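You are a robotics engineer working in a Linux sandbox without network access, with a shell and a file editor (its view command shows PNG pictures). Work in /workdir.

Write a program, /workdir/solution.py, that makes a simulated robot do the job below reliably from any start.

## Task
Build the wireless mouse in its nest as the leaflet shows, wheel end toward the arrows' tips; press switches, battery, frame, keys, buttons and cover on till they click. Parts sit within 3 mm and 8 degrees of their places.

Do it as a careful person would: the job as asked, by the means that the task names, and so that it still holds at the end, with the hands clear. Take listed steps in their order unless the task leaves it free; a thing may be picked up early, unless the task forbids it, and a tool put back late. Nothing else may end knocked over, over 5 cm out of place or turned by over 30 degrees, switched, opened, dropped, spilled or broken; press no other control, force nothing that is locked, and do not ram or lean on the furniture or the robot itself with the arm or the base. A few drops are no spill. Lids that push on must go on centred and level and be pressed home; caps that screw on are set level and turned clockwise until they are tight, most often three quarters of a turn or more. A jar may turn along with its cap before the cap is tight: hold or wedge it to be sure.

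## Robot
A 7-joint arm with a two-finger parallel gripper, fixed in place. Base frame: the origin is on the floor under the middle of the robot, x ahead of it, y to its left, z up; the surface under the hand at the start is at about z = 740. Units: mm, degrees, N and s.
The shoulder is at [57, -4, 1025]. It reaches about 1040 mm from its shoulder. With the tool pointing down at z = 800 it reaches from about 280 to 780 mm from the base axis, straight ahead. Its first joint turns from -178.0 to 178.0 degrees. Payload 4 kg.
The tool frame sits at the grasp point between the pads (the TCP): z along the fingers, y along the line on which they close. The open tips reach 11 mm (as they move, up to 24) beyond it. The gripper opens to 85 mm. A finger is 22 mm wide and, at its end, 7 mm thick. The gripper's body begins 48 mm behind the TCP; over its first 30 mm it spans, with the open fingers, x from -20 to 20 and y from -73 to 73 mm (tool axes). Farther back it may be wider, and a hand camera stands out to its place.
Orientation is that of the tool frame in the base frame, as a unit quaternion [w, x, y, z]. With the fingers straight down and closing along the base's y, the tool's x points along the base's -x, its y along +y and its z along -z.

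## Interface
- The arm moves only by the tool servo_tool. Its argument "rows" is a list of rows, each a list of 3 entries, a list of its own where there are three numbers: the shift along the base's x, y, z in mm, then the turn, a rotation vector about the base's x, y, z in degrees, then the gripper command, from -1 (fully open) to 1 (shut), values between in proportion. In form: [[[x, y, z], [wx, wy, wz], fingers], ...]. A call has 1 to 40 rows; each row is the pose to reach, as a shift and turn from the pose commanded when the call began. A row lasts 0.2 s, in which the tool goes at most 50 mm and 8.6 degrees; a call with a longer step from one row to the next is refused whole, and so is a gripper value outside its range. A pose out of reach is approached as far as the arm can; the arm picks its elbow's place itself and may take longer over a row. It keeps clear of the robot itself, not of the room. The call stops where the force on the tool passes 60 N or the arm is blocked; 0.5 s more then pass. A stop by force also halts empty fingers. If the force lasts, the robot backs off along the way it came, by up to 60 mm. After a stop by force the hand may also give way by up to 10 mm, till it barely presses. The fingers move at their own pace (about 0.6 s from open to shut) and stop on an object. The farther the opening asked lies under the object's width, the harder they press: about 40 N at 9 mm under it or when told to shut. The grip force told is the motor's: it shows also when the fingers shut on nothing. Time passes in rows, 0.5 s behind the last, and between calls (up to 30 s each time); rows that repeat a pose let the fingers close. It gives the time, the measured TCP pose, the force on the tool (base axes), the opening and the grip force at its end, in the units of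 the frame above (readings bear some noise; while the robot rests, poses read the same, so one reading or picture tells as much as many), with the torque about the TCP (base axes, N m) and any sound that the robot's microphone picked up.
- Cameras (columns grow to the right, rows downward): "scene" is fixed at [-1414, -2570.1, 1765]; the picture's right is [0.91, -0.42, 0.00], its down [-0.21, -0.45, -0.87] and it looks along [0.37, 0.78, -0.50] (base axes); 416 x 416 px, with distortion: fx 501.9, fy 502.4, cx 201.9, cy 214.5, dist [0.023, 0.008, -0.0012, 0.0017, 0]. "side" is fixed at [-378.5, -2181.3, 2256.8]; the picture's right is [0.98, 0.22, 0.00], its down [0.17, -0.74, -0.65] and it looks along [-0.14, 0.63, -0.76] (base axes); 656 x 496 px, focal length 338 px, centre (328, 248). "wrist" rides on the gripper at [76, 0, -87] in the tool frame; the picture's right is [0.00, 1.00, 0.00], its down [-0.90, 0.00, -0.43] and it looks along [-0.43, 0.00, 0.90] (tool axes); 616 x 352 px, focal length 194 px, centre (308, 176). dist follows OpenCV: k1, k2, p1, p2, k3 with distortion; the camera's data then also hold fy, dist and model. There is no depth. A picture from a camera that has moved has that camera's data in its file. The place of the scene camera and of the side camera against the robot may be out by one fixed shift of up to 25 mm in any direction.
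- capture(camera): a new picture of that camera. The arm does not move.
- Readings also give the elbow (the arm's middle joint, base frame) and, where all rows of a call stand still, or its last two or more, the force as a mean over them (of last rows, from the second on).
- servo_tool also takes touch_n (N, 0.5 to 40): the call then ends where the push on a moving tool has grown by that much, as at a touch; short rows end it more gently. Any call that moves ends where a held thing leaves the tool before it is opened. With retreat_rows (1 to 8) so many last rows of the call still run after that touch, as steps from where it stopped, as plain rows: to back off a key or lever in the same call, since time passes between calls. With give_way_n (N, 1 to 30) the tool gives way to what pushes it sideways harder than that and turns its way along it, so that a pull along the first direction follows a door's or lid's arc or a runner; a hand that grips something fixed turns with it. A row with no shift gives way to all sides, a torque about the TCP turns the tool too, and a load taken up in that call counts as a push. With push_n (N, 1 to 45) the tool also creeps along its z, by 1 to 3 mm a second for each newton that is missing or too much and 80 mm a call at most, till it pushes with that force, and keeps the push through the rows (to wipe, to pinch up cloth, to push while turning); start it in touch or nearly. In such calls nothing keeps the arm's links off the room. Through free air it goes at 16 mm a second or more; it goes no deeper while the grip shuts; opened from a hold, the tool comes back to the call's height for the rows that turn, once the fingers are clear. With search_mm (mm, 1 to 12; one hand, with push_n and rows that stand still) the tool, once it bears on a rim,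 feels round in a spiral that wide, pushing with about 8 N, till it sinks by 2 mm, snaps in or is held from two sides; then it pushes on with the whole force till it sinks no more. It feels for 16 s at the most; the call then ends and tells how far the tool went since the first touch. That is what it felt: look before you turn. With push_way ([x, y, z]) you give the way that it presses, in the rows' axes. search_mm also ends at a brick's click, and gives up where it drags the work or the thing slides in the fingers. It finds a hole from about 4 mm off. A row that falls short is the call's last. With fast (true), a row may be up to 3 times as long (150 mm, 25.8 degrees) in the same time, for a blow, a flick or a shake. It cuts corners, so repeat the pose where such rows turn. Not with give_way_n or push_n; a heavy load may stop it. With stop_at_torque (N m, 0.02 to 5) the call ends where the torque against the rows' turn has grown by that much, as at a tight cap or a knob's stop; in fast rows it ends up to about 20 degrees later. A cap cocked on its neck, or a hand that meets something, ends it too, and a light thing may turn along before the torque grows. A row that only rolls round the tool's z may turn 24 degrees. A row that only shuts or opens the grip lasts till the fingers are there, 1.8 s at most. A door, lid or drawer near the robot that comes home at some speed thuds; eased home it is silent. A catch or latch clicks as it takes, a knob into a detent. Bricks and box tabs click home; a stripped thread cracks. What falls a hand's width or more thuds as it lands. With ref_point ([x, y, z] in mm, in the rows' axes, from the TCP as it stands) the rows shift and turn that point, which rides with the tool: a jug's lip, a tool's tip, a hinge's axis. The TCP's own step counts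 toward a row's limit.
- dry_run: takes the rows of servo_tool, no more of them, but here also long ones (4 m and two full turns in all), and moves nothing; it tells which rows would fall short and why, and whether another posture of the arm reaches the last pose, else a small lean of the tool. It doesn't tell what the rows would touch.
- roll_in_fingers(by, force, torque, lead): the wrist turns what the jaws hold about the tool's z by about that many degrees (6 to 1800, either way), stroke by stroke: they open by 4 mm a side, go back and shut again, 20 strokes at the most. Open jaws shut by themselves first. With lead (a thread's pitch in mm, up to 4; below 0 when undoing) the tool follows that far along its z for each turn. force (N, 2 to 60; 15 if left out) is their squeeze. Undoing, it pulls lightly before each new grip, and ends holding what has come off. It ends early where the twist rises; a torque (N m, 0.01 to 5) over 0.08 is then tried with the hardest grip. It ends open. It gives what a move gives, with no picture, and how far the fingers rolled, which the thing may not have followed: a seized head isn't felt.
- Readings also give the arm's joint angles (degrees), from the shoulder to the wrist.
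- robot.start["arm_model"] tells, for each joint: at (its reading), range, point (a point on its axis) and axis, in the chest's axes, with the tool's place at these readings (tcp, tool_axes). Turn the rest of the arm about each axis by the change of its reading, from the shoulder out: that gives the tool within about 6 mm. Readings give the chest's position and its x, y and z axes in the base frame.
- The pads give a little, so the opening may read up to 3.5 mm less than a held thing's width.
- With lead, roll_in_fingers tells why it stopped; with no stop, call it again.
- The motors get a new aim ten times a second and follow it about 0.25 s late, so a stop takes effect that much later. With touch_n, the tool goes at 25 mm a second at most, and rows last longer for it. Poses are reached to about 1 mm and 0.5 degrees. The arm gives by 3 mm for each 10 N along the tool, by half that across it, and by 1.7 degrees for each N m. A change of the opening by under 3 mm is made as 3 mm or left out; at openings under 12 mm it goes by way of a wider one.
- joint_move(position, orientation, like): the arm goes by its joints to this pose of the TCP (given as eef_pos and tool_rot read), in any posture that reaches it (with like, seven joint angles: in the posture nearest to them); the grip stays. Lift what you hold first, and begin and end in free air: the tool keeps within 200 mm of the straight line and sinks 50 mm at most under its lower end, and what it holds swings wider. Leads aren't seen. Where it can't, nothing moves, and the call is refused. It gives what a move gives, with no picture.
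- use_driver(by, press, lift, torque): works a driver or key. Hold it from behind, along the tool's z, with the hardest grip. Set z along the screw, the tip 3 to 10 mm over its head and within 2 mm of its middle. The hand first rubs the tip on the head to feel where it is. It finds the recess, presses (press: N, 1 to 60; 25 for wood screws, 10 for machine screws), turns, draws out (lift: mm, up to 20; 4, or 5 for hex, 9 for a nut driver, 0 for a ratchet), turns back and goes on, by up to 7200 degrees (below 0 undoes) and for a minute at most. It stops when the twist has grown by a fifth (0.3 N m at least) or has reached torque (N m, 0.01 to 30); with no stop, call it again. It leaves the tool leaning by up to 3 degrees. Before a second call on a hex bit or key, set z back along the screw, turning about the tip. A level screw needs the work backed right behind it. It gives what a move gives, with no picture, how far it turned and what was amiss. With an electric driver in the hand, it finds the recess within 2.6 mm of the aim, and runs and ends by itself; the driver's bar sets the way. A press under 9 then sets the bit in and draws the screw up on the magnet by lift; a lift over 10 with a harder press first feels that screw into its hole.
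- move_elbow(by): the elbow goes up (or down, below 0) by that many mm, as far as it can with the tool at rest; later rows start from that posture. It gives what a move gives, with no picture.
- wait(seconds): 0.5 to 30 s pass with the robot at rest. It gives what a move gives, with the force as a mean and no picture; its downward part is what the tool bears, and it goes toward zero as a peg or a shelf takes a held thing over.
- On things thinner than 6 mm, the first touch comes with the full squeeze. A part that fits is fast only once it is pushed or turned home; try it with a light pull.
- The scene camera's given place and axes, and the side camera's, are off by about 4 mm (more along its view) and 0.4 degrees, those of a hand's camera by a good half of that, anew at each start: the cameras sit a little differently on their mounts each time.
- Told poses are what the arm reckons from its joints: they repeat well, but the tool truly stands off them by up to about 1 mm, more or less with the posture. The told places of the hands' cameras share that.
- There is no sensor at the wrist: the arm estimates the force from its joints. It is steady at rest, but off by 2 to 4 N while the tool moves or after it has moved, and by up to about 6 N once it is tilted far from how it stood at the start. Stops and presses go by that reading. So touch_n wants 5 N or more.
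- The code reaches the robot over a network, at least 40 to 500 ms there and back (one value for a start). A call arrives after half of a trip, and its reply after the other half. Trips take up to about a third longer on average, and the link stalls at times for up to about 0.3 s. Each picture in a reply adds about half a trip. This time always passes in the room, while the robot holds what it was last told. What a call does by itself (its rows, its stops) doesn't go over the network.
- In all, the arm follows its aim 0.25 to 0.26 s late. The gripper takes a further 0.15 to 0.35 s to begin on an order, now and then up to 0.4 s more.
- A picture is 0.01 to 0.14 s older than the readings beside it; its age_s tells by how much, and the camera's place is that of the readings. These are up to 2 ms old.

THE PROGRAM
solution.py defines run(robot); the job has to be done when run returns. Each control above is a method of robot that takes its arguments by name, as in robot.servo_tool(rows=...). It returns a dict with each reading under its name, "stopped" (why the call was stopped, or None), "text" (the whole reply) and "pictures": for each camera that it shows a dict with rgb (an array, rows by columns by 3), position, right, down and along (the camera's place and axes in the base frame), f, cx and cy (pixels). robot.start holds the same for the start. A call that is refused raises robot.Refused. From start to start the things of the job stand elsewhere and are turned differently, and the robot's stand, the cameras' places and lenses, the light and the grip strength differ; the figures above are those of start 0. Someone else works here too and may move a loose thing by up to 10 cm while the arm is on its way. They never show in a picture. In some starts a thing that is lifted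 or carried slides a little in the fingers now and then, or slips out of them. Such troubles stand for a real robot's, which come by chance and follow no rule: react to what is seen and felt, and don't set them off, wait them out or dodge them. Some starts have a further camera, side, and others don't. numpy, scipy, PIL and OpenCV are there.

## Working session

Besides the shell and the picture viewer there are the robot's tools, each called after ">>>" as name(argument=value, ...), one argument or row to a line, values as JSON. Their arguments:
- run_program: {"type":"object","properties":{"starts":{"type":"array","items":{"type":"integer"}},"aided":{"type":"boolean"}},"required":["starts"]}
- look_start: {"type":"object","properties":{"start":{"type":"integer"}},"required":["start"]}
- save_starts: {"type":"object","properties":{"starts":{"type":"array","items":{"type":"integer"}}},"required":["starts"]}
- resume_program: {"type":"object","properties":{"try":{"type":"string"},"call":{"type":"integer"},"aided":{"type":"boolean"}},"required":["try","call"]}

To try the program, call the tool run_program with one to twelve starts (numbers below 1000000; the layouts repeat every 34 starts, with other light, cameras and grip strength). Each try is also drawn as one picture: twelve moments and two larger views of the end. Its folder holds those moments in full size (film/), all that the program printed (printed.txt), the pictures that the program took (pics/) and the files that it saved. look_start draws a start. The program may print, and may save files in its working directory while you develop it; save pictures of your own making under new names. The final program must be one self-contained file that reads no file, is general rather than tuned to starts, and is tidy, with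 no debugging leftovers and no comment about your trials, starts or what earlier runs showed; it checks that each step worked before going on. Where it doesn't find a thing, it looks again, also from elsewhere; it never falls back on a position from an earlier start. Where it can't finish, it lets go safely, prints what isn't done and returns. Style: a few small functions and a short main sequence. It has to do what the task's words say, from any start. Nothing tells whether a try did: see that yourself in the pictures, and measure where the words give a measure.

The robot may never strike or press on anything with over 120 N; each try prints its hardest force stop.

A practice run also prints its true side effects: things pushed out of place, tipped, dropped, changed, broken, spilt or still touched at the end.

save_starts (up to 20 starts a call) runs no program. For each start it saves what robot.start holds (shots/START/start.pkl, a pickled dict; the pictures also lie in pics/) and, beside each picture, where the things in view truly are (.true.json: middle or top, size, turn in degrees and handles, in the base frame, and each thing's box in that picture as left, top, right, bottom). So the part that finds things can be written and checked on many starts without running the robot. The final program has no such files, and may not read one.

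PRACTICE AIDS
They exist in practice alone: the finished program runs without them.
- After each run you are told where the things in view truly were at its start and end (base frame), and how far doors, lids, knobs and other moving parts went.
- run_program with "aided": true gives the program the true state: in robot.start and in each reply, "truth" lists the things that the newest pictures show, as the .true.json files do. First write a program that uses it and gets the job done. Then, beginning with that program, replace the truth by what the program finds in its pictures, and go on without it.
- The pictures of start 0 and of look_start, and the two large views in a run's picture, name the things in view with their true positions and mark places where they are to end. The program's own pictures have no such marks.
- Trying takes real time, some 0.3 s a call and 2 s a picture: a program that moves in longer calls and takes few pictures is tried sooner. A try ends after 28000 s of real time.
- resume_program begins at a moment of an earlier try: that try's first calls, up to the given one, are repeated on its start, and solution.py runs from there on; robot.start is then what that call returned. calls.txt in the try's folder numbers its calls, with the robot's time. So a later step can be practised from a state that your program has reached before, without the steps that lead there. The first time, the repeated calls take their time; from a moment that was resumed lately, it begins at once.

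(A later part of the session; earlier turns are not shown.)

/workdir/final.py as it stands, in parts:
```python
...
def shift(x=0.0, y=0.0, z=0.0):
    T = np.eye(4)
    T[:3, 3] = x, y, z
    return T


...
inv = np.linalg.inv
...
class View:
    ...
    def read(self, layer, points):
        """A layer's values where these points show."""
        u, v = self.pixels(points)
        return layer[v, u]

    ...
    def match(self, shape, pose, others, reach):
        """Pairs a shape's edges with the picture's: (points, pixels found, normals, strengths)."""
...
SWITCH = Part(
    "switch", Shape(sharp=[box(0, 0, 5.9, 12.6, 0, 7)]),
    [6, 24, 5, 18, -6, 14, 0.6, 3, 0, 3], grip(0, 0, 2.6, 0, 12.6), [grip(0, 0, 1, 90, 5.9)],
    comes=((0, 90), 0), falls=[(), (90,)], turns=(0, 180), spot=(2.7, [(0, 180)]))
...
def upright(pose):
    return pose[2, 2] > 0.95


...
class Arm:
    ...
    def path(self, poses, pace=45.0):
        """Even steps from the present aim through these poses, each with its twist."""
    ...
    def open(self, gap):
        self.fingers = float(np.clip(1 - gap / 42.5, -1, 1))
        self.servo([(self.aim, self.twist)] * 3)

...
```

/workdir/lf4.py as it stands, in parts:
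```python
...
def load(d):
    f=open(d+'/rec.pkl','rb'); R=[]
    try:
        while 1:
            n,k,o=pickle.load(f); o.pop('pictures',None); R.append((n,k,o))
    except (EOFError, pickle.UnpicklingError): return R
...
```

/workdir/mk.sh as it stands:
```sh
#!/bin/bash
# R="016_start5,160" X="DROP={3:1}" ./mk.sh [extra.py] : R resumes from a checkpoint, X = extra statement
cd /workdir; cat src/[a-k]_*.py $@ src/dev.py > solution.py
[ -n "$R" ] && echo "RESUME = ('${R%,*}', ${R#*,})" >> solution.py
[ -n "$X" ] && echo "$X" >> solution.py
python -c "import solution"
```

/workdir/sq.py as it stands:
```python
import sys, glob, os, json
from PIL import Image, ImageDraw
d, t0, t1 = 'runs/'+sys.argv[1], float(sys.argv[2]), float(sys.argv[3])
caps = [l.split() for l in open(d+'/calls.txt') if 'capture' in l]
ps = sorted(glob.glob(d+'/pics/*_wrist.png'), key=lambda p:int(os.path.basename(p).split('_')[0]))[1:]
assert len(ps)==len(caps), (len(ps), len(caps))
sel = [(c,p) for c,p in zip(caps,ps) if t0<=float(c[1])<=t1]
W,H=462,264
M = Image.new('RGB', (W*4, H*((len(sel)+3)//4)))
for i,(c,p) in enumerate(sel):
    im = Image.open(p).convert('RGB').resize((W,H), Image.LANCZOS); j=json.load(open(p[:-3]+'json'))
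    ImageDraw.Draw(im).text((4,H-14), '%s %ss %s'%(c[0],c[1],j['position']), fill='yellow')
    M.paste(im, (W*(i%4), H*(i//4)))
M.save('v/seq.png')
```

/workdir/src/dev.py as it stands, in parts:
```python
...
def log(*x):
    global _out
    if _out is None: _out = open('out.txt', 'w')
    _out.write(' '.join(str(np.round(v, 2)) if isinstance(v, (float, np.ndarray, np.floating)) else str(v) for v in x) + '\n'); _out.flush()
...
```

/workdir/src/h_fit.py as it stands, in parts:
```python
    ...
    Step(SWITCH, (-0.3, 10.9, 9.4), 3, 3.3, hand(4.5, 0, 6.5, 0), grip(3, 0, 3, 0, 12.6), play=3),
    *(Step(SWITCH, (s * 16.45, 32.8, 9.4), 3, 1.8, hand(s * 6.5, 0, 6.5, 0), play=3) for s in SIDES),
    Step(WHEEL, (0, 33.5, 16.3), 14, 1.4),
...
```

```bash
cd /workdir && cat src/h_fit.py | sed -n 25,110p; grep -h "" runs/053_*/out.txt | grep -n -A14 "== switch" | sed -n 1,70p | cut -c1-200
```

```text
    Step(BATTERY, (0, -21.7, 2.4), 5, 2.8, hand(0, 2, 12.2, 90)),
    Step(FRAME, (0, 0, 7.7), 23, 2.8, hand(0, 5, 15, 90), play=10),
    *(Step(KEY, (0, y, 19.9), 4, 2.2, hand(0, -5, 15.1, 90)) for y in (13.3, 2)),
    Step(LEFT, (-17.05, 23.8, 19.5), 10, 6, hand(-2, 8, 10.3, 0)),
    Step(RIGHT, (17.05, 23.8, 19.5), 10, 6, hand(2, 8, 10.3, 0)),
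    Step(COVER, (0, -30.9, 19.5), 5, 3.5, hand(0, 5, 16.3, 0), play=10),
]


def mouse_pose(bench, *views):
    """The pose of the nest with all that is fitted in it, as these views show it."""
    arm = bench.arm
    held = [(arm.part.shape, views[0].tool @ arm.held)] if arm.part else []

    def scene(values):
        bodies = bench.bodies(nudged(bench.nest, values))
        return [(view, view.camera, *body, bodies + held) for view in views for body in bodies if body[0] is not BOTTOM.shape]

    values, score = align(scene, [0.5, 0.5, 0.01, 0.01, 0.01, 0.4], (2.5, 2, 1.5, 1.25))
    log("  base", (inv(bench.nest) @ nudged(bench.nest, values))[:3, 3], values[5], score)
    return nudged(bench.nest, values)


def insert(bench, step):
    """Sets the held part into its guides, feeling for them if it lands on a rim."""
    arm = bench.arm
    for _ in range(2):
        bench.travel(raised(bench.nest @ step.place @ inv(arm.held), max(step.entry, 10) + 14))
        seat = mouse_pose(bench, look_at_held(bench)) @ step.place
        goal = seat @ inv(arm.held)
        if step.part is COVER:
            arm.go(*(seat @ shift(0, -2.5, z) @ inv(arm.held) for z in (20, step.entry + 1.5)), pace=8)
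        arm.land(raised(goal, step.entry + 1.5))
        arm.feel(raised(goal, -4), 6)
        log("  DEPTH", (inv(seat) @ arm.tool @ arm.held)[:3, 3])
        if (arm.tool - goal)[2, 3] > step.lodged:
            arm.servo([(arm.aim, arm.twist)] * 2, push_n=8, search_mm=3)
            arm.relax()
            log("  NOTE SEARCH", (inv(seat) @ arm.tool @ arm.held)[:3, 3], arm.reading["stopped"])
        if bench.spare_clicks() > 0 or (arm.tool - goal)[2, 3] <= step.lodged:
            let_go(arm, step.hold[1] + step.play)
            return arm.go(raised(arm.aim, 24), pace=6)
        arm.go(raised(arm.aim, step.entry + 4), pace=6)
    raise Trouble("it won't go into its place")


def press(arm, tips):
    """Presses with the shut fingers, up to three times, till there is a click."""
    tool, clicks = tips @ shift(z=-tip_depth(0)), arm.clicks
    arm.open(0)
    for force in (32, 32, 38):
        arm.go(raised(tool, max(25, (arm.aim - tool)[2, 3])), raised(tool, 7))
        arm.feel(raised(tool, -6), 6)
        log("  TOP", (arm.tool - tool)[2, 3])
        arm.feel(raised(arm.aim, -30), force)
        height = (arm.tool - tool)[2, 3]
        log("  PRESSED", (arm.tool - tool)[:3, 3], "CLICK" if arm.clicks > clicks else "NOCLICK")
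        arm.go(raised(tool, 25), pace=8)
        if arm.clicks > clicks:
            return
    if abs(height) > 0.7:
        raise Trouble("it doesn't click")


def check_seated(bench, step):
    """Makes sure that the part lies in its place, and presses it home if it has to click; gives the last views."""
    views = bench.overview()
    if bench.spare_clicks() > 0:
        return views
    seat = mouse_pose(bench, *views) @ step.place
    pose, score = fit(step.part.shape, seat, views, [3, 3, 2, 0.01, 0.01, 8], bench.bodies())
    log("  SEAT", (inv(seat) @ pose)[:3, 3], rotvec(inv(seat) @ pose)[2], score, truth(step.part, pose))
    if score < 0.25 or apart(pose, seat) > 3 or abs(rotvec(inv(seat) @ pose)[2]) > 8:
        raise Trouble("it isn't in its place")
    if step.press is None:
        return views
    press(bench.arm, seat @ step.press)
    return bench.overview()


def press_again(bench):
    """If a catch has come undone: presses the fitted parts that the frame doesn't cover, till it has clicked again."""
    parts = [step.part for step in bench.fitted]
    first = min(parts.index(FRAME) + 1, len(parts) - 1) if FRAME in parts else 0
    for step in reversed(bench.fitted[first:]):
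        if step.press is not None and bench.spare_clicks() < 0:
80:== switch call 259
81-  examine switch blob 1 0.81 True True [535.97 511.72 741.65] -223.89 -0.0 T[-0.6 -0.9 -1.3] y-4 t90 z[740.0, 746.0]
82-  white [-0.01  0.74]
83-  grasp skew 0 roll 0 play 12 crowd 0.0 [698.57 -90.51   0.  ] 12.6
84-  grip t 563.0 12.7 12.6 [ 0.2  -0.15 -0.02] hover 0.88 [-0.43  0.52 -0.62]
85-  spot [716.  136.  738.7] 25 68
86-  examine switch blob 2 0.57 True True [713.07 133.76 738.7 ] 36.15 1.0 T[-0.9 -0.2 -1.8] y179 t0 z[740.0, 747.0]
87-  white [0.85 0.  ]
88-  grasp skew 0 roll 0 play 12 crowd 0.0 [669.22  24.49   0.  ] 12.6
89-  grip t 612.5 12.7 12.6 [-0.16  0.03 -0.2 ] hover 0.86 [-0.4  -0.3  -0.41]
90-  held [-0.88  0.12  0.  ] [ 0.01 -0.    0.27] 0.85 slid -1.85 0.84 T[-1.3 -1.6 -2.2] y179 t0 z[763.0, 770.0]
91-  held [ 0.29  0.05 -0.  ] [0.   0.02 0.06] 0.63 slid 8.36 0.8 T[-1.4 -0.4 -2. ] y180 t0 z[784.0, 791.0]
92-  base [-0.24 -0.17  0.  ] -0.05 0.58
93-  DEPTH [-0.    0.79  3.7 ]
94-    servo [8, 3] [0. 0. 0.] stopped in row 2: it sank and bears again, or [1.3, 1.9, 2.0] 12.7 [('the tool went since the first touch', [-2.0, -3.0, 1.8])]
```

```bash
cd /workdir && cat > ev.py <<'F'
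# timeline of an unaided run from its camera places: O = overview, H = hover over the mouse (place, in the nest's frame), . = elsewhere
import glob,json,os,sys,numpy as np
for d in sorted(glob.glob('runs/'+sys.argv[1]+'*')):
    calls=[l.split() for l in open(d+'/calls.txt')]
    caps=[c for c in calls if c[-1]=='capture']
    ps=sorted(glob.glob(d+'/pics/*_wrist.png'),key=lambda p:int(os.path.basename(p).split('_')[0]))[1:]
    J=[json.load(open(p[:-3]+'json')) for p in ps]; P=np.array([j['position'] for j in J]); A=np.array([j['along'] for j in J])
    G=P+A*((750-P[:,2])/A[:,2])[:,None]
    o1,o2=P[-2],P[-1]; y=(o2-o1)[:2]; y/=np.linalg.norm(y); x=np.array([y[1],-y[0]]); n=o1[:2]+55*y-x*(75.7-44)
    s=''; k0=None
    for k,c in enumerate(caps):
        if np.linalg.norm(P[k]-o1)<3: s+='O'; k0=k0 or k
        elif np.linalg.norm(P[k]-o2)<3 or k0 is None: pass
        elif np.linalg.norm(G[k,:2]-n)<55 and A[k,2]<-.88 and k+1<len(caps) and int(caps[k+1][0])-int(c[0])>6 and abs(P[k,2]-900)<16:
            i=int(c[0]); ts=[float(q[1]) for q in calls[i-1:int(caps[k+1][0])]]; dt=np.diff(ts)
            s+='H'+('!%d'%dt[:16].max() if dt[:16].max()>5.2 else '')
        else: s+='.'
    print(d[5:],s)
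F
python ev.py 055; python ev.py 052; python ev.py 051; python ev.py 048
```

```text
055_start234 O....O...HO......HO.......HOO...O.......HOO........HOO...HO...HO...HO..O.......HO...HOO...H!6OO......HO........HOO...HOO...HOO...HOO
055_start235 O....O......HO...HO......HOO......HOO........HOO...HO...HO...HO...HO...HOO...H!6OO........HOO..........HOO......HOO...HOO...HOO
055_start236 O......O...HO...HO.......HOO.......HOO........HOO...HO...HO...HO......HO...HOO...H!6OO...........HO..........HO....HOO...HOO...HOO
055_start237 O....O...HO...HO.......HOO.......HOO.......HOO...HO...HO...HO...HO......HOO...H!6OO..........HO........HOO...HOO...HOO...HOO
055_start239 O....O...HO...HO........HOO.......HOO........HOO...HO...HO...HO...HO...HOO...H!6OO........HOO........O.......HO...HOO...HOO...HOO
055_start240 O....O...HO...HO.......HOO.......HOO..........HOO...HO...HO......HO...HO...HOO...H!6OO..O............HO........HO....HOO...HOO...HOO
055_start242 O....O......HO...HO.......HOO.........HOO........HOO...HO...HO...HO......HO...HOO...H!6OO.........HO........HOO....HOO...HOO...HOO
055_start243 O....O...HO...HO............HOO.......HOO........HOO...HO...HO...HO...HO...HOO...H!6OO.......HO........HO....HOO...HOO...HOO
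055_start244 O....O...HO...HO............HOO.......H!9H!10....O........H!17OO........O.........H!17OO........HOO...HO...HO...HO...HO...HOO...H!6OO.......HOO........HO...HOO...HOO...HOO
055_start245 O....O......HO...HO........HOO........HOO.........HOO...HO...HO...HO...HO...HOO...H!6OO........HO..........HO....HOO......HOO...HOO
055_start263 O....O......HO...HO........HOO..........HOO.........HOO...HO...HO...HO...HO...HOO...H!6OO.......HO.......HO....HOO......HOO......HOO
055_start272 O....O...HO...HO.............H!17OO......H!12O......O....HOO......HO...HO...HO...HO......HOO...H!6OO..........HOO.......HOO....HOO...HOO...HOO
052_start222 O...................................O...HO......H!7H!7O.......HOO...O..........HOO........HOO...HO.......HO...HO....HO......OOO..O.......H!7OO..........HOO........HO....HOO...HOO..O....HOO
052_start223 O....O...HO......HO...........HOO........HOO.......HOO...HO...HO...HO...HO...HOO...H!6OO.......HO......HOO...HOO...HOO...HOO
052_start224 O....O...HO...HO.......HOO.......HOO......HOO...HO...HO...HO...HO...HOO...H!6OO........HO.......HOO....HOO...HOO...HOO
052_start225 O....O...HO...HO.......HOO.......HOO.......HOO...HO...HO...HO...HO...HOO...H!6OO.......HO.......HO.......HOO...HOO...HOO
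052_start226 O....O...HO...HO..........HOO.......HOO......HOO...HO...HO...HO...HO......HOO...H!6OO........H.......HO...HOO...HOO...HOO
052_start227 O..O........O...HO...HO....O..........O....HOO...O....HOO...O.........HOO...HO...HO...HO...HO...HOO...H!6OO.......HO........HOO......HOO...HOO......HOO
052_start228 O..................O...HO...HO........HOO......HOO.........HOO...HO...HO...HO...HO...HOO...H!6OO.......HO...........HO...HOO...HOO...HOO
052_start229 O....O......H!17O...HO...O.O.O.O.O.O.O.O.O.O.........HOO..............HOO.....O..........HOO...HO...HO...HO...HO...HOO...H!6OO........HO.......HOO....H!17OOHO.......HOO......HOO......HOO
052_start230 O....O......HO...HO.......HOO..O.........HOO......HOO......H!5O......HO....HO...HO...HOO...H!7OO........HO.......HO....HOO...HOO...HOO
052_start231 O.......O...HO...HO......HOO........HOO.......HOO...HO...HO...HO...HO...HOO...H!6OO........HO......HOO....HOO......HOO...HOO
052_start232 O.........O......HO...HO.......HOO.......HOO.......HOO...HO...HO...HO...O......HO...HOO...H!6OO.......HOO........HOO....HOO...HOO...HOO
052_start233 O..........O...H!9O...HO......HOO.......HOO....O...........HOO...HO...HO...HO...HO...HOO...H!6OO........HOO.......HOO...HOO......HOO...HOO
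051_start212 O....O...HO......HO.......HOO.......HOO...........HOO......HO...HO...HO...HO......HOO......H!6OO.......HOO......H!8O....HOO...HOO...HOO
051_start213 O......O...HO...HO.......HOO......HOO.......HOO...HO...HO...HO...HO...HOO...H!6OO.......HO.......HO...HOO...HOO...HOO
051_start214 O....O...HO...HO.............HOO.........HOO.......HOO...HO...HO...HO......HO...HOO...H!6OO.......HO.......HOO....HOO...HOO...HOO
051_start215 O....O...HO...HO........O...O............H!13OO.......HOO..........O....HOO...HO...HO...HO...HO...HOO...H!6OO...........HOO.......O........HO...HOO......HOO...O....HOO
051_start216 O....O...HO......H!7HO........HOO.......HOO.......HOO......HO...HO......HO...HO...HOO...H!6OO.......HOO.........HOO....HOO...HOO......HOO
051_start217 O....O...HO...HO........HOO........HOO..........HOO...HO......HO...HO...HO...HOO...H!6OO........HO.......HO..O....HOO...HOO...H!17OO
051_start218 O....O...HO...HO......HOO....O.....O....O...O....HOO........HOO...HO...HO...HO...HO...O....HOO...H!6OO....O.......HO.......HOO...O..........HOO...HOO...HOO
051_start219 O....O...HO...HO..........HOO...........HOO.......HOO...HO...HO...HO...HO...HOO...H!6OO............HO........HO....HOO......HOO...HOO
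051_start220 O....O...HO...HO...........HOO.......HOO......HOO...HO...HO...HO......HO...O....HOO.......H!9OO...........HO....O........HOO....HOO...HOO...HOO
051_start221 O....O....HO...H!7O.......HOO.........HOO........HOO...HO...HO...HO...HO...HOO...H!6OO........HO.......HO...HOO...HOO...HOO
051_start238 O...OH.....O...HO...HO............HOO......HOO......HOO.........HO...HO...HO...HO......HOO...H!6OO..O..O............HOO.......HO....HOO...HOO...HOO
051_start241 O....O...OH...O.......HO...................HO........HOO.......HOO......HOO......HO...HO...HO...HO......HOO...H!6OO............O.......HOO........HO..O...O...O..................................................HOO...HOO...HOO
048_start200 O...O......O...HO......HO....O....O....O........HOO........HOO.......HOO.....HO...HO...HO......O.......HO...HOO...H!6OO.......HO........HO...HOO...HOO...HOO
048_start201 O....O......HO...HO......HOO......HOO.......HOO...HO...HO...HO...HO...HOO...H!6OO.......HO..........HO......HOO...HOO...HOO
048_start202 O..O.....O...HO...HO.......HOO.......HOO...O.....O........HOO...HO...HO...HO......HO...HOO...H!6OO..........HOO......O.........HO....HOO...HOO...O.O.....HOO
048_start203 O....O...HO...HO......HOO........HOO.......HOO...HO...HO...HO...HO......HOO...H!6OO...........HOO........HOO...HOO...HOO...HOO
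048_start204 O....O...O.....HO...HO.......O....HOO......HOO......HOO......HO...HO...HO...HO......HOO...H!6OO..O............HOO...O........HOO....HOO...HOO...O....O....HOO
048_start205 O.....O...HO...HO...O..........HOO........HOO........HOO.....HO...HO...HO...HO...HOO...H!6OO........HO........HO...HOO...HOO...O....HOO
048_start206 O....O...HO...HO.......HOO.......HOO..........HOO...H!5O...HO......HO...HO...HOO...H!6OO............HOO.........HO....HOO...HOO...HOO
048_start207 O....O...HO...HO...O.........HOO........HOO...O..........HOO......HO...HO...HO...HO......H!17OO...H!6OO.....O........HOO...O.........HOO..O...O.......OOO...HOO...HOO
048_start208 O....O......HO...HO........HOO.........HOO........HOO...HO...HO...HO......HO...HOO.................H!6OO............HO........HOO....HOO...HOO...HOO
048_start209 O....O...H!17O...HO.......HOO........HOO........HOO...HO...HO...HO...HO...HOO...H!6OO........HO........HO....HOO...HOO...HOO
048_start210 O....O...HO...HO...........HOO.......HOO........HOO...HO...HO...HO...HO...HOO...H!6OO......HO........HOO...HOO...HOO...HOO
048_start211 O..O.....O......HO...HO..........HOO......HOO.........HOO...HO...HO...HO...HO...HOO...H!6OO.......HO..........HO....HOO......HOO...HOO
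```

```bash
cd /workdir && awk '$4=="capture"{printf "%s:%s ",$1,$2}' runs/055_start272/calls.txt | cut -c150-900; python sq.py 055_start272 290 560
```

```text
3:67.6 46:80.5 49:84.4 51:89.0 55:98.5 60:105.8 63:112.9 79:139.0 81:141.0 83:145.2 86:150.7 90:156.9 93:163.6 102:177.8 104:179.7 106:184.6 109:190.8 113:196.9 115:200.2 126:218.5 128:220.4 130:224.9 132:227.4 136:236.1 139:242.3 150:262.8 152:264.9 154:269.4 157:276.7 160:280.7 175:318.7 177:320.7 180:325.2 184:331.3 186:335.9 196:366.2 198:368.2 206:385.4 208:387.3 210:391.7 213:396.4 228:435.7 230:437.7 233:442.7 237:448.8 239:453.1 256:488.5 258:490.4 261:496.7 264:500.6 279:536.6 281:538.7 284:543.4 288:549.5 294:561.7 297:565.4 299:570.3 301:572.4 304:577.1 308:583.4 310:588.3 317:600.2 319:602.2 327:619.9 329:621.9 331:626.6 334:631.5 345:651.5 347:653.6 350:658.3 354:664.4 356:667.0 363:682.6 365:684.5 367:688.7 370:694.5 374:700.8 
```

View /workdir/v/seq.png

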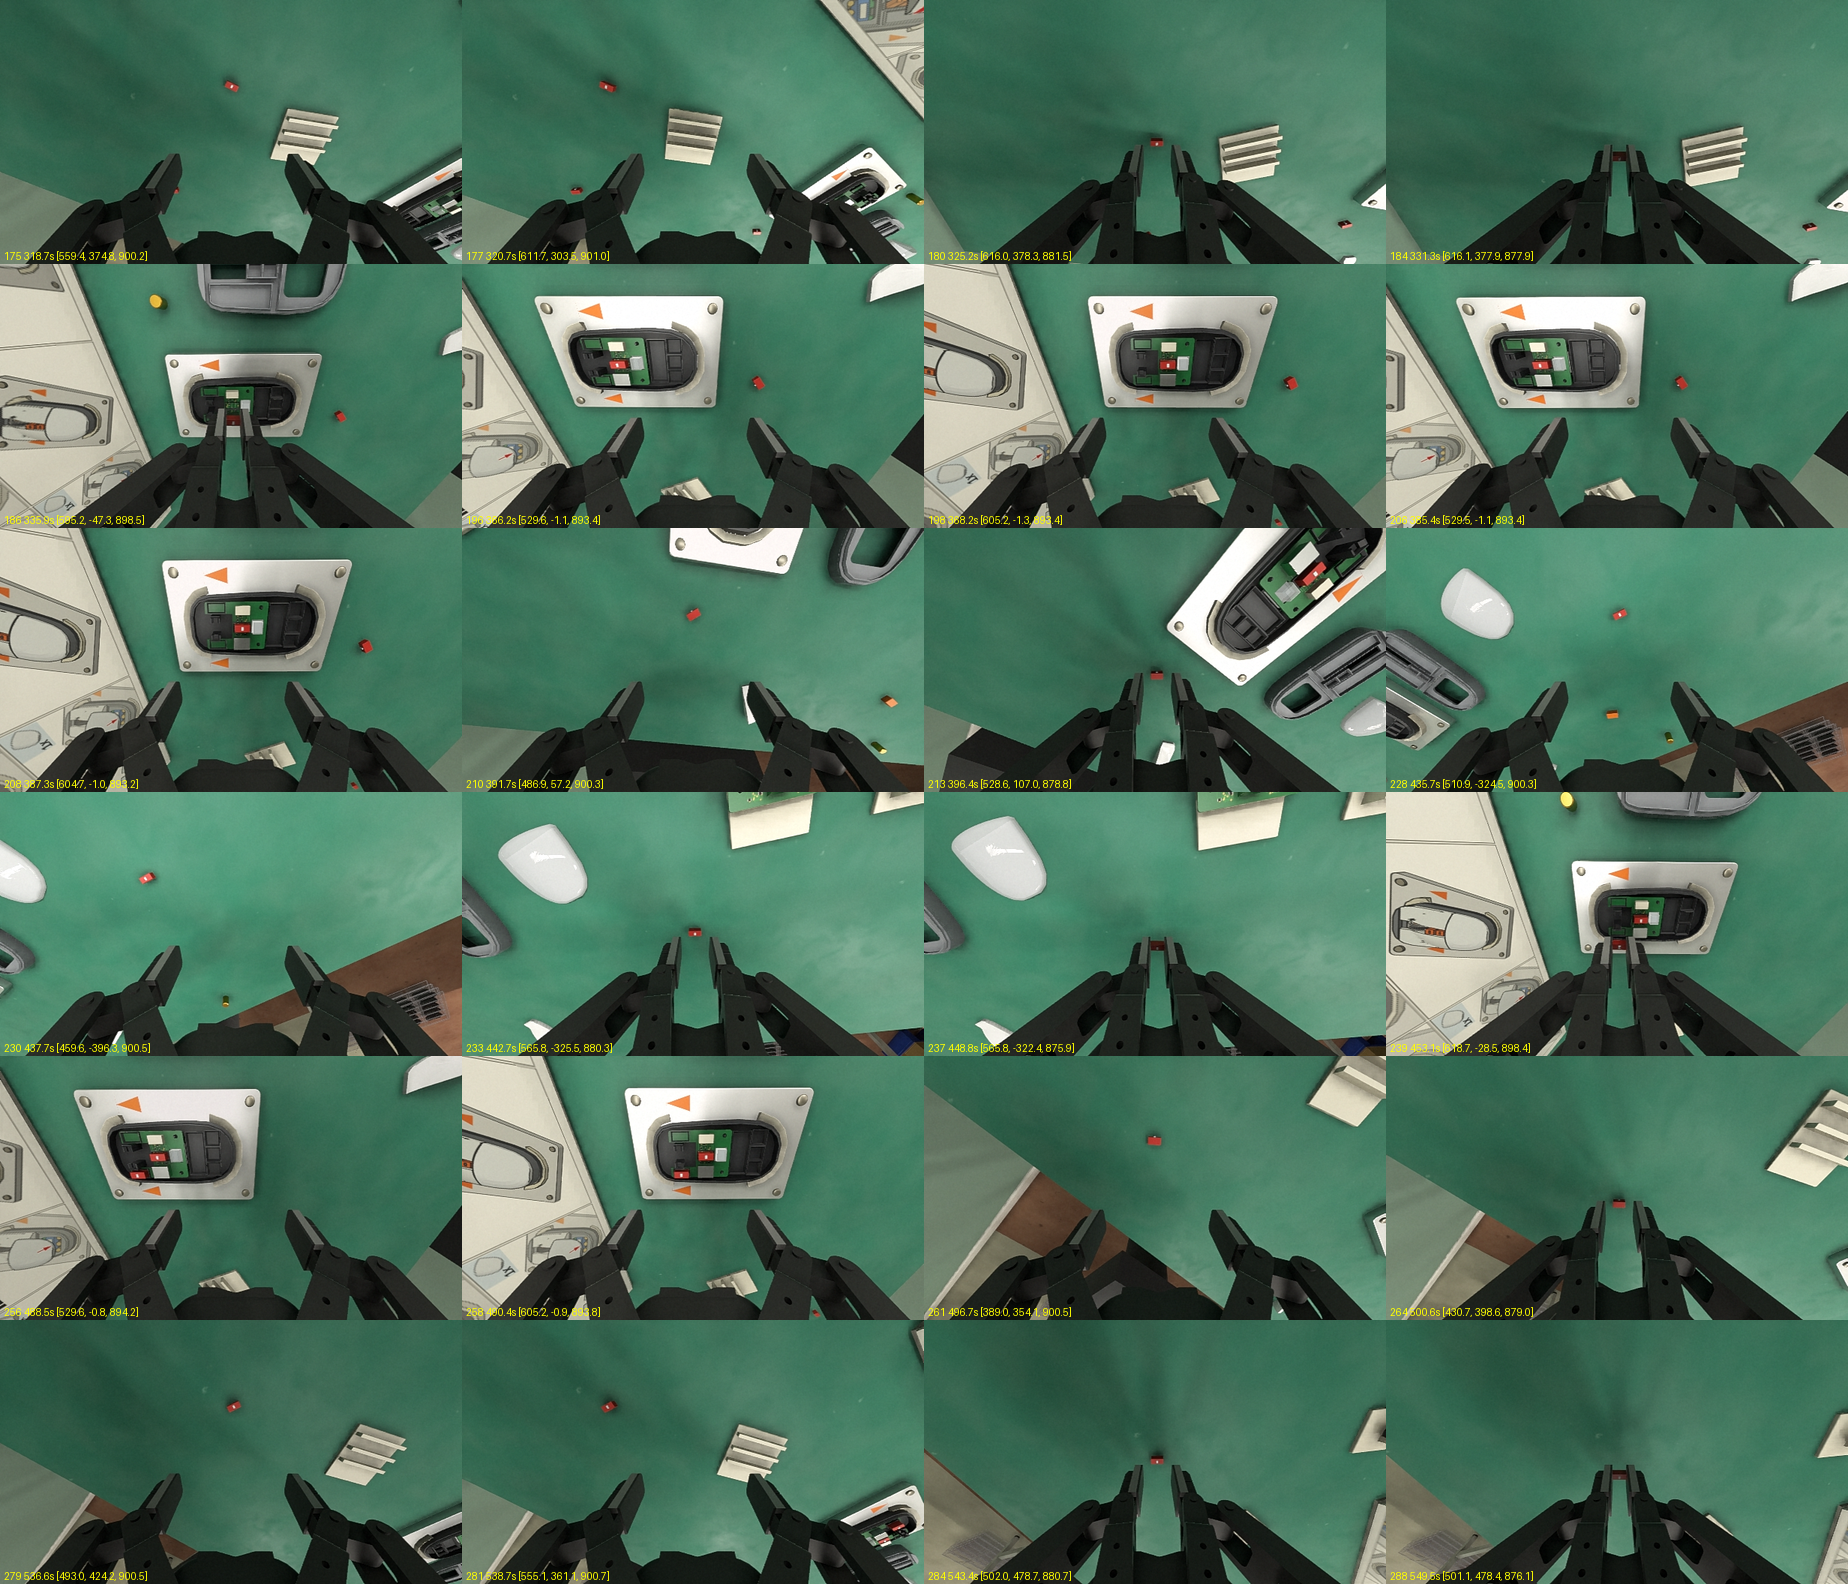

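```bash
cd /workdir && cat > solution.py <<'F'
import numpy as np
def show(r):
    print({k: r[k] for k in ('eef_pos','tool_rot','wrist_force','finger_gap','stopped','heard') if k in r})
    for t in r.get('truth') or []:
        if t['name'] in ('micro switch','mouse board','mouse bottom'): print('  ', t['name'], t['centre'], t['yaw'], t['tilt'], t['foot_top_z'])
def run(robot):
    show(robot.start); print(robot.start['text'][:600])
    show(robot.capture(camera='wrist'))
F
grep -h -A12 "== switch" runs/0{39,43,50,53}_*/out.txt | grep -c DEPTH; python - <<'F'
import glob,re,numpy as np
rows=[]
for f in sorted(glob.glob('/workdir/runs/0[3-5][0-9]_*/out.txt')):
    n=0;cur=None;L=open(f).read().split('\n')
    for i,l in enumerate(L):
        if l.startswith('=='):
            cur=l.split()[1]; n=n+1 if cur=='switch' else 0
        m=re.match(r'  DEPTH \[([^\]]*)\]',l)
        if m and cur=='switch':
            v=np.array(m.group(1).split(),float); nxt=[x.strip()[:110] for x in L[i+1:i+4] if 'NOTE SEARCH' in x]
            rows.append((f[14:-8],n,v,nxt))
for k in (1,2,3):
    z=np.array([r[2][2] for r in rows if r[1]==k]); print(k,len(z),np.round(np.percentile(z,[0,5,25,50,75,90,95,100]),2))
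for r in rows:
    if r[3]: print(r)
F
```

```text
0
1 60 [1.12 1.47 1.86 2.13 2.59 3.44 3.99 4.32]
2 59 [-0.82 -0.21  0.06  0.34  0.58  1.11  1.55  2.4 ]
3 55 [-0.78 -0.23  0.19  0.4   0.64  0.83  0.96  1.26]
('034_start15', 1, array([-0.14,  0.25,  3.62]), ['NOTE SEARCH [0.74 1.93 2.06] stopped in row 2: it sank and bears again, or is held from two sides; the command'])
('036_start26', 1, array([-0.07,  0.79,  3.98]), ['NOTE SEARCH [0.02 1.18 1.69] None'])
('039_start33', 2, array([0.3 , 0.63, 2.4 ]), ['NOTE SEARCH [ 1.18 -1.02  2.52] stopped in row 2: it sank and bears again, or is held from two sides; the comm'])
('039_start33', 2, array([-0.05,  0.41,  2.2 ]), ['NOTE SEARCH [ 1.25 -0.22  2.  ] None'])
('040_start26', 1, array([-0.13,  0.55,  4.32]), ['NOTE SEARCH [ 2.4  -0.37  2.65] stopped in row 2: it sank and bears again, or is held from two sides; the comm'])
('043_start72', 1, array([-0.45,  0.71,  4.14]), ['NOTE SEARCH [-0.15  1.05  1.93] None'])
('043_start73', 1, array([-0.12,  0.31,  4.13]), ['NOTE SEARCH [ 1.92 -0.08  2.68] stopped in row 2: it sank and bears again, or is held from two sides; the comm'])
('053_start229', 1, array([-0.  ,  0.79,  3.7 ]), ['NOTE SEARCH [ 0.69 -2.22  5.03] stopped in row 2: it sank and bears again, or is held from two sides; the comm'])
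('053_start229', 1, array([0.29, 0.43, 3.29]), ['NOTE SEARCH [-0.59 -1.8   4.88] stopped in row 2: it sank and bears again, or is held from two sides; the comm'])
('053_start229', 1, array([0.16, 0.5 , 3.42]), ['NOTE SEARCH [-0.18 -1.71  4.82] stopped in row 2: it sank and bears again, or is held from two sides; the comm'])
```

>>> resume_program(
  try="055_start244",
  call=224,
  aided=true,
)

```text
start 244: the program ran to its end; ended at 423 s after 1 calls; force stops 0; side effects: mouse switch2 is still touched; picture: runs/056_start244/film.png
truly, at the start (base frame, mm): mouse bottom middle [436.0, 44.0, 749.0], turned 5.0 degrees; sensor lens middle [571.0, 264.0, 746.0], turned 166.0 degrees; mouse board middle [637.0, 133.0, 757.0], turned -68.0 degrees; scroll wheel middle [505.0, 196.0, 758.0], turned 5.0 degrees; micro switch middle [501.0, 305.0, 743.0], turned -40.0 degrees; battery pack middle [656.0, -331.0, 746.0], turned -16.0 degrees; mouse frame middle [564.0, -135.0, 748.0], turned -90.0 degrees; speed key middle [450.0, -150.0, 743.0], turned 86.0 degrees; left mouse button middle [696.0, -142.0, 748.0], turned -179.0 degrees; right mouse button middle [333.0, -318.0, 748.0], turned 171.0 degrees; palm cover middle [384.0, -210.0, 748.0], turned -53.0 degrees; trackball board middle [594.0, -435.0, 757.0], turned -90.0 degrees; board rest middle [594.0, -435.0, 746.0], turned -90.0 degrees
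truly, at the end (base frame, mm): mouse bottom middle [585.0, -20.0, 759.0], turned -90.0 degrees; sensor lens middle [581.0, -20.0, 759.0], turned 90.0 degrees; mouse board middle [601.0, -20.0, 763.0], turned -89.0 degrees; scroll wheel middle [505.0, 196.0, 758.0], turned 5.0 degrees; brass weight middle [707.0, 59.0, 747.0], turned -27.0 degrees; micro switch middle [596.0, -20.0, 763.0], turned 91.0 degrees; micro switch middle [618.0, -3.0, 764.0], turned 90.0 degrees; mouse frame middle [564.0, -135.0, 748.0], turned -90.0 degrees; left mouse button middle [696.0, -142.0, 748.0], turned -179.0 degrees; right mouse button middle [333.0, -318.0, 748.0], turned 171.0 degrees; board rest middle [630.0, 130.0, 746.0], turned -68.0 degrees; wheel stand middle [505.0, 196.0, 750.0], turned -85.0 degrees; mouse leaflet middle [880.0, -27.0, 873.0], turned -92.0 degrees; board rest middle [594.0, -435.0, 746.0], turned -90.0 degrees; red ball middle [699.0, -435.0, 765.0], turned -90.0 degrees
{'eef_pos': [617.9, -2.8, 789.1], 'tool_rot': [0.001, 0.711, -0.703, 0.001], 'wrist_force': [-0.4, 1.4, 3.2], 'finger_gap': 12.9, 'stopped': "stopped in row 7: the force on the tool changed by as much as was asked; the commanded pose now lies on the row's line, as far along as the tool got"}
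   mouse bottom [585.0, -20.0, 759.0] -90.0 0 [750.0, 768.0]
   mouse board [601.0, -20.0, 763.0] -89.0 0 [758.0, 768.0]
   micro switch [501.0, 305.0, 743.0] -40.0 90 [740.0, 746.0]
clock: 423.2
eef_pos: [617.9, -2.8, 789.1]
tool_rot: [0.001, 0.711, -0.703, 0.001]
wrist_force: [-0.4, 1.4, 3.2]
moment: [-0.17, -0.08, -0.41]
finger_gap: 12.9
grasp_force: 43.6
joint angles: [22.5, 54.9, 43.2, 82.2, -40.5, 59.1, -59.8]
elbow: [382.9, 125.9, 1263.1]
joints allow a turn about the tool's z of: [130.0, -300.0]
chest position: [0.1, 0.0, 1024.8]
chest axes: [[1.0, 0.0, 0.0], [0.0, 1.0, 0.0], [0.0, 0.0, 1.0]]
stopped in row 7: the force on the tool changed by as much as was asked; the commanded pose now lies on the row's line, as far along as the tool got
{'stopped': None}
   mouse bottom [585.0, -20.0, 759.0] -90.0 0 [750.0, 768.0]
   mouse board [601.0, -20.0, 763.0] -89.0 0 [758.0, 768.0]
   micro switch [596.0, -20.0, 763.0] 91.0 0 [760.0, 767.0]
   micro switch [618.0, -3.0, 764.0] 90.0 0 [761.0, 768.0]
```

```bash
cd /workdir && cat > solution.py <<'F'
import numpy as np
def run(robot):
    aim = np.array(robot.start['eef_pos'], float); g = 1.0
    def move(to, pace=6, **kw):
        nonlocal aim
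        d = np.array(to) - aim; n = int(np.linalg.norm(d) / pace) + 1
        rows = [[(d * (i + 1) / n).tolist(), [0, 0, 0], g] for i in range(n)]
        r = robot.servo_tool(rows=rows + rows[-1:] * 2, **kw)
        aim = np.array(r['eef_pos']) if r['stopped'] else np.array(to, float)
        return r
    def truth():
        return [(t['name'][-6:], t['centre'], t['yaw'], t['tilt'], t['foot_top_z']) for t in robot.capture(camera='wrist')['truth']
                if t['name'] in ('micro switch', 'mouse board') and t['centre'][1] < 50]
    print(aim)
    for dx, dy in [(0, 0), (0, 0), (0, -0.8), (0, -1.5), (0, -2.2), (0.8, 0), (1.5, 0), (2.2, 0), (-0.8, 0), (-1.5, 0), (-2.2, 0), (0, 0.8), (0, 1.5), (0, 2.2), (0, 0)]:
        p = np.array([617.9 + dx, -3.2 + dy, 0])
        move(p + [0, 0, 796]); a = move(p + [0, 0, 792])
        r = move(p + [0, 0, 782], 1, touch_n=6)
        print((dx, dy), a['eef_pos'], r['eef_pos'], r['wrist_force'], r.get('heard'), truth())
        move(aim + [0, 0, 8])
F
grep -A32 "== switch" runs/039_start33/out.txt | grep -v "^  examine\|white\|grasp\|spot" | sed -n 18,75p | cut -c1-220
```

```text
  held [ 0.13 -0.25 -0.  ] [-0.02 -0.01 -0.06] 0.68 slid [-0.57 -0.12  0.46] -5.23 0.68 T[-0.1 -0.4  0.4] y0 t1 z[762.0, 769.0]
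  held [0.77 0.07 0.  ] [0.   0.   0.12] 0.63 slid [-0.26 -0.16  2.05] 6.04 0.78 T[-0.3 -0.8  1.4] y1 t0 z[783.0, 790.0]
  base [0.16 0.39 0.  ] -0.03 0.59
  DEPTH [0.3  0.63 2.4 ]
    servo [8, 3] [0. 0. 0.] stopped in row 2: it sank and bears again, or [0.8, 0.5, -0.9] 13.0 [('the tool went since the first touch', [-2.6, -0.9, 0.5])]
  NOTE SEARCH [ 1.18 -1.02  2.52] stopped in row 2: it sank and bears again, or is held from two sides; the commanded pose is now the measured one
  held [-0.15  0.06  0.  ] [ 0.   0.  -0.1] 0.6 slid [-0.33  0.1  -0.34] -8.07 0.63 T[-0.  -1.2  0.8] y0 t0 z[782.0, 789.0]
  base [ 0.34 -0.16  0.  ] 0.08 0.69
  DEPTH [-0.05  0.41  2.2 ]
    servo [8, 3] [-1.  -1.2 -0.7]  [1.1, 0.3, 11.8] 13.0 [('the tool went since the first touch', [-1.3, -1.3, -0.3])]
  NOTE SEARCH [ 1.25 -0.22  2.  ] None
  TROUBLE 288 it won't go into its place t 567.0 in nest [-15.77  31.93  44.6 ]
--
== switch call 327
  grip t 662.0 13.0 12.6 [-0.37 -0.08  0.01] hover 0.91 [ 0.22  0.13 -0.29]
    NOTE joint_move refused
  grip t 714.4 13.0 12.6 [-0.36  0.7  -0.13] hover 0.82 [-0.    0.07 -0.03]
  held [-0.3  -0.16 -0.  ] [-0.01  0.01 -0.02] 0.6 slid [ 0.15 -0.19 -1.06] -5.15 0.6 T[-0.7  0.6 -0.7] y-179 t0 z[762.0, 770.0]
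  held [-0.   -0.14  0.  ] [-0.01  0.01 -0.29] 0.59 slid [-0.25 -0.14  1.19] 7.09 0.65 T[ 0.4 -0.1 -1. ] y-180 t0 z[784.0, 791.0]
  base [0.33 0.2  0.  ] 0.24 0.63
  DEPTH [0.16 0.66 0.64]
  base [ 0.33 -0.26 -0.  ] -0.06 0.66
  SEAT [ 0.56 -0.54  1.38] 0.67 0.77 T[-0.4 -0.9  0.5] y-180 t0 z[761.0, 768.0]
    servo [32] [0. 0. 0.] stopped in row 24: the force on the tool chan [1.0, -0.3, 3.0] 0.0 [('heard', 'snap')]
  TOP 1.37 [ 1.14 -0.41 -0.03] CLICK
  HOME [ 0.21 -0.64  0.41] 1.15 0.73 T[-0.6 -0.6  0.5] y-179 t0 z[760.0, 767.0]
== wheel call 392
  grip t 775.7 6.8 6.8 [0.01 0.52 0.21] hover 0.68 [-0.23  0.18 -0.13]
  held [-0.19 -0.04 -0.  ] [-0.03  0.    0.4 ] 0.77 slid [-0.29 -0.02  0.15] -12.09 0.77 T[ 0.7 -0.7  0.7] y-91 t90 z[765.0, 795.0]
  held [-0.14  0.07  0.  ] [ 0.02 -0.    0.81] 0.45 slid [-2.07  0.36  2.44] -11.46 0.57 T[-0.3 -0.8  0.5] y-92 t90 z[779.0, 808.0]
  base [ 0.04 -0.04  0.  ] -0.03 0.66
  DEPTH [0.2  0.3  0.53]
  base [ 0.36 -0.25 -0.  ] -0.07 0.61
  SEAT [ 0.26  0.16 -0.34] 3.11 0.39 T[ 0.  -1.2  0.2] y-88 t90 z[751.0, 781.0]
== weight call 416
```

>>> resume_program(
  try="055_start244",
  call=221,
  aided=true,
)

```text
start 244: the program ran to its end; ended at 510 s after 75 calls; force stops 0; side effects: mouse switch2 is still touched; picture: runs/057_start244/film.png
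truly, at the start (base frame, mm): mouse bottom middle [436.0, 44.0, 749.0], turned 5.0 degrees; sensor lens middle [571.0, 264.0, 746.0], turned 166.0 degrees; mouse board middle [637.0, 133.0, 757.0], turned -68.0 degrees; scroll wheel middle [505.0, 196.0, 758.0], turned 5.0 degrees; micro switch middle [501.0, 305.0, 743.0], turned -40.0 degrees; battery pack middle [656.0, -331.0, 746.0], turned -16.0 degrees; mouse frame middle [564.0, -135.0, 748.0], turned -90.0 degrees; speed key middle [450.0, -150.0, 743.0], turned 86.0 degrees; left mouse button middle [696.0, -142.0, 748.0], turned -179.0 degrees; right mouse button middle [333.0, -318.0, 748.0], turned 171.0 degrees; palm cover middle [384.0, -210.0, 748.0], turned -53.0 degrees; trackball board middle [594.0, -435.0, 757.0], turned -90.0 degrees; board rest middle [594.0, -435.0, 746.0], turned -90.0 degrees
truly, at the end (base frame, mm): mouse bottom middle [584.0, -20.0, 759.0], turned -90.0 degrees; sensor lens middle [581.0, -19.0, 759.0], turned 90.0 degrees; mouse board middle [600.0, -19.0, 763.0], turned -90.0 degrees; scroll wheel middle [505.0, 196.0, 758.0], turned 5.0 degrees; brass weight middle [707.0, 59.0, 747.0], turned -27.0 degrees; micro switch middle [595.0, -19.0, 763.0], turned 90.0 degrees; micro switch middle [618.0, -3.0, 772.0], turned 90.0 degrees; mouse frame middle [564.0, -135.0, 748.0], turned -90.0 degrees; left mouse button middle [696.0, -142.0, 748.0], turned -179.0 degrees; right mouse button middle [333.0, -318.0, 748.0], turned 171.0 degrees; board rest middle [630.0, 130.0, 746.0], turned -68.0 degrees; wheel stand middle [505.0, 196.0, 750.0], turned -85.0 degrees; mouse leaflet middle [880.0, -27.0, 873.0], turned -92.0 degrees; board rest middle [594.0, -435.0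, 746.0], turned -90.0 degrees; red ball middle [699.0, -435.0, 765.0], turned -90.0 degrees
 789.1] [-1.2, 0.8, 2.6] None [(' board', [601.0, -21.0, 763.0], -91.0, 0, [758.0, 768.0]), ('switch', [596.0, -20.0, 763.0], 89.0, 0, [760.0, 767.0]), ('switch', [618.0, -4.0, 764.0], 90.0, 0, [761.0, 768.0])]
(1.5, 0) [619.2, -3.2, 791.6] [619.0, -3.1, 789.0] [-1.8, 1.9, 3.8] None [(' board', [601.0, -20.0, 763.0], -91.0, 0, [758.0, 768.0]), ('switch', [596.0, -20.0, 763.0], 89.0, 0, [760.0, 767.0]), ('switch', [618.0, -4.0, 764.0], 90.0, 0, [761.0, 768.0])]
(2.2, 0) [620.5, -3.6, 791.9] [620.7, -3.3, 789.8] [0.2, -1.5, 3.5] None [(' board', [601.0, -20.0, 763.0], -91.0, 0, [758.0, 768.0]), ('switch', [596.0, -20.0, 763.0], 89.0, 0, [760.0, 767.0]), ('switch', [620.0, -4.0, 765.0], 90.0, 0, [761.0, 769.0])]
(-0.8, 0) [616.7, -2.6, 791.8] [617.4, -3.1, 789.3] [0.4, 1.3, 4.3] None [(' board', [600.0, -20.0, 763.0], -90.0, 0, [758.0, 768.0]), ('switch', [595.0, -20.0, 763.0], 90.0, 0, [760.0, 767.0]), ('switch', [617.0, -4.0, 764.0], 90.0, 0, [761.0, 768.0])]
(-1.5, 0) [615.6, -3.8, 791.5] [616.4, -3.3, 789.1] [-1.5, -0.3, 2.7] None [(' board', [599.0, -20.0, 763.0], -90.0, 0, [758.0, 767.0]), ('switch', [594.0, -20.0, 763.0], 90.0, 0, [760.0, 767.0]), ('switch', [616.0, -4.0, 764.0], 90.0, 0, [761.0, 768.0])]
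(-2.2, 0) [615.7, -2.9, 791.6] [616.1, -2.9, 789.0] [1.0, -1.0, 2.9] None [(' board', [599.0, -20.0, 763.0], -89.0, 0, [758.0, 768.0]), ('switch', [594.0, -20.0, 763.0], 91.0, 0, [760.0, 767.0]), ('switch', [615.0, -4.0, 764.0], 90.0, 0, [761.0, 768.0])]
(0, 0.8) [616.5, -2.5, 791.7] [617.5, -2.5, 789.1] [-1.3, -0.1, 3.7] None [(' board', [600.0, -20.0, 763.0], -89.0, 0, [758.0, 768.0]), ('switch', [595.0, -20.0, 763.0], 91.0, 0, [760.0, 767.0]), ('switch', [617.0, -3.0, 764.0], 90.0, 0, [761.0, 768.0])]
(0, 1.5) [617.2, -2.3, 791.3] [617.8, -2.1, 789.3] [-1.8, -1.0, 3.4] None [(' board', [600.0, -19.0, 763.0], -89.0, 0, [758.0, 768.0]), ('switch', [595.0, -19.0, 763.0], 91.0, 0, [760.0, 767.0]), ('switch', [617.0, -3.0, 764.0], 90.0, 0, [761.0, 768.0])]
(0, 2.2) [616.8, -1.1, 791.2] [617.4, -1.4, 789.1] [-0.4, 0.2, 3.5] None [(' board', [600.0, -19.0, 763.0], -89.0, 1, [758.0, 768.0]), ('switch', [595.0, -19.0, 763.0], 91.0, 1, [760.0, 767.0]), ('switch', [617.0, -2.0, 764.0], 90.0, 0, [761.0, 768.0])]
(0, 0) [617.5, -2.5, 791.8] [618.1, -2.6, 789.1] [-0.2, 2.2, 3.3] None [(' board', [600.0, -19.0, 763.0], -90.0, 0, [758.0, 768.0]), ('switch', [595.0, -19.0, 763.0], 90.0, 0, [760.0, 767.0]), ('switch', [618.0, -3.0, 764.0], 90.0, 0, [761.0, 768.0])]
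```

```bash
cd /workdir && sed -i 's/Step(SWITCH, (s \* 16.45, 32.8, 9.4), 3, 1.8, /Step(SWITCH, (s * 16.45, 32.8, 9.4), 3, 4.2, /' src/h_fit.py && grep -n "Step(SWITCH" src/h_fit.py && sed -n '/^def build/,$p' src/h_fit.py && grep -n "sabotage\|checkpoint" src/[a-k]_*.py && cat > src/x_high.py <<'F'

# dev: the side switches are gripped higher than reckoned; stop after the wheel
_take0 = take
def take(bench, grasp, above):
    n = sum(s.part is SWITCH for s in bench.fitted)
    if grasp and grasp.part is SWITCH and upright(grasp.pose) and n in (1, 2):
        told, by = grasp.hold, (1.8, 1.3)[n - 1]
        grasp.hold = (shift(z=by) @ told[0], told[1])
        _take0(bench, grasp, above)
        bench.arm.held = bench.arm.held @ grasp.hold[0] @ inv(told[0]); grasp.hold = told
        log("  NOTE HIGH", by)
    else:
        _take0(bench, grasp, above)
F
X="LAST=7" ./mk.sh src/x_high.py
```

```text
21:    Step(SWITCH, (-0.3, 10.9, 9.4), 3, 3.3, hand(4.5, 0, 6.5, 0), grip(3, 0, 3, 0, 12.6), play=3),
22:    *(Step(SWITCH, (s * 16.45, 32.8, 9.4), 3, 4.2, hand(s * 6.5, 0, 6.5, 0), play=3) for s in SIDES),
def build(bench, first=0):
    try:
        if not first:
            prepare(bench)
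        for k, step in enumerate(STEPS):
            if k >= first and k < LAST:
                checkpoint(bench, k)
                install(bench, step)
        print("The mouse is built." if bench.spare_clicks() >= 0 else "All parts are in, but one of them hasn't clicked home.")
    except Missing as reason:
        log("GAVE UP", reason)
        print(f"Stopped: {reason}. Not fitted:", ", ".join(step.part.name for step in STEPS[len(bench.fitted):]))
    park(bench)


def run(robot):
    build(Bench(Arm(robot)))
src/h_fit.py:176:                sabotage(bench, step)
src/h_fit.py:219:                checkpoint(bench, k)
```

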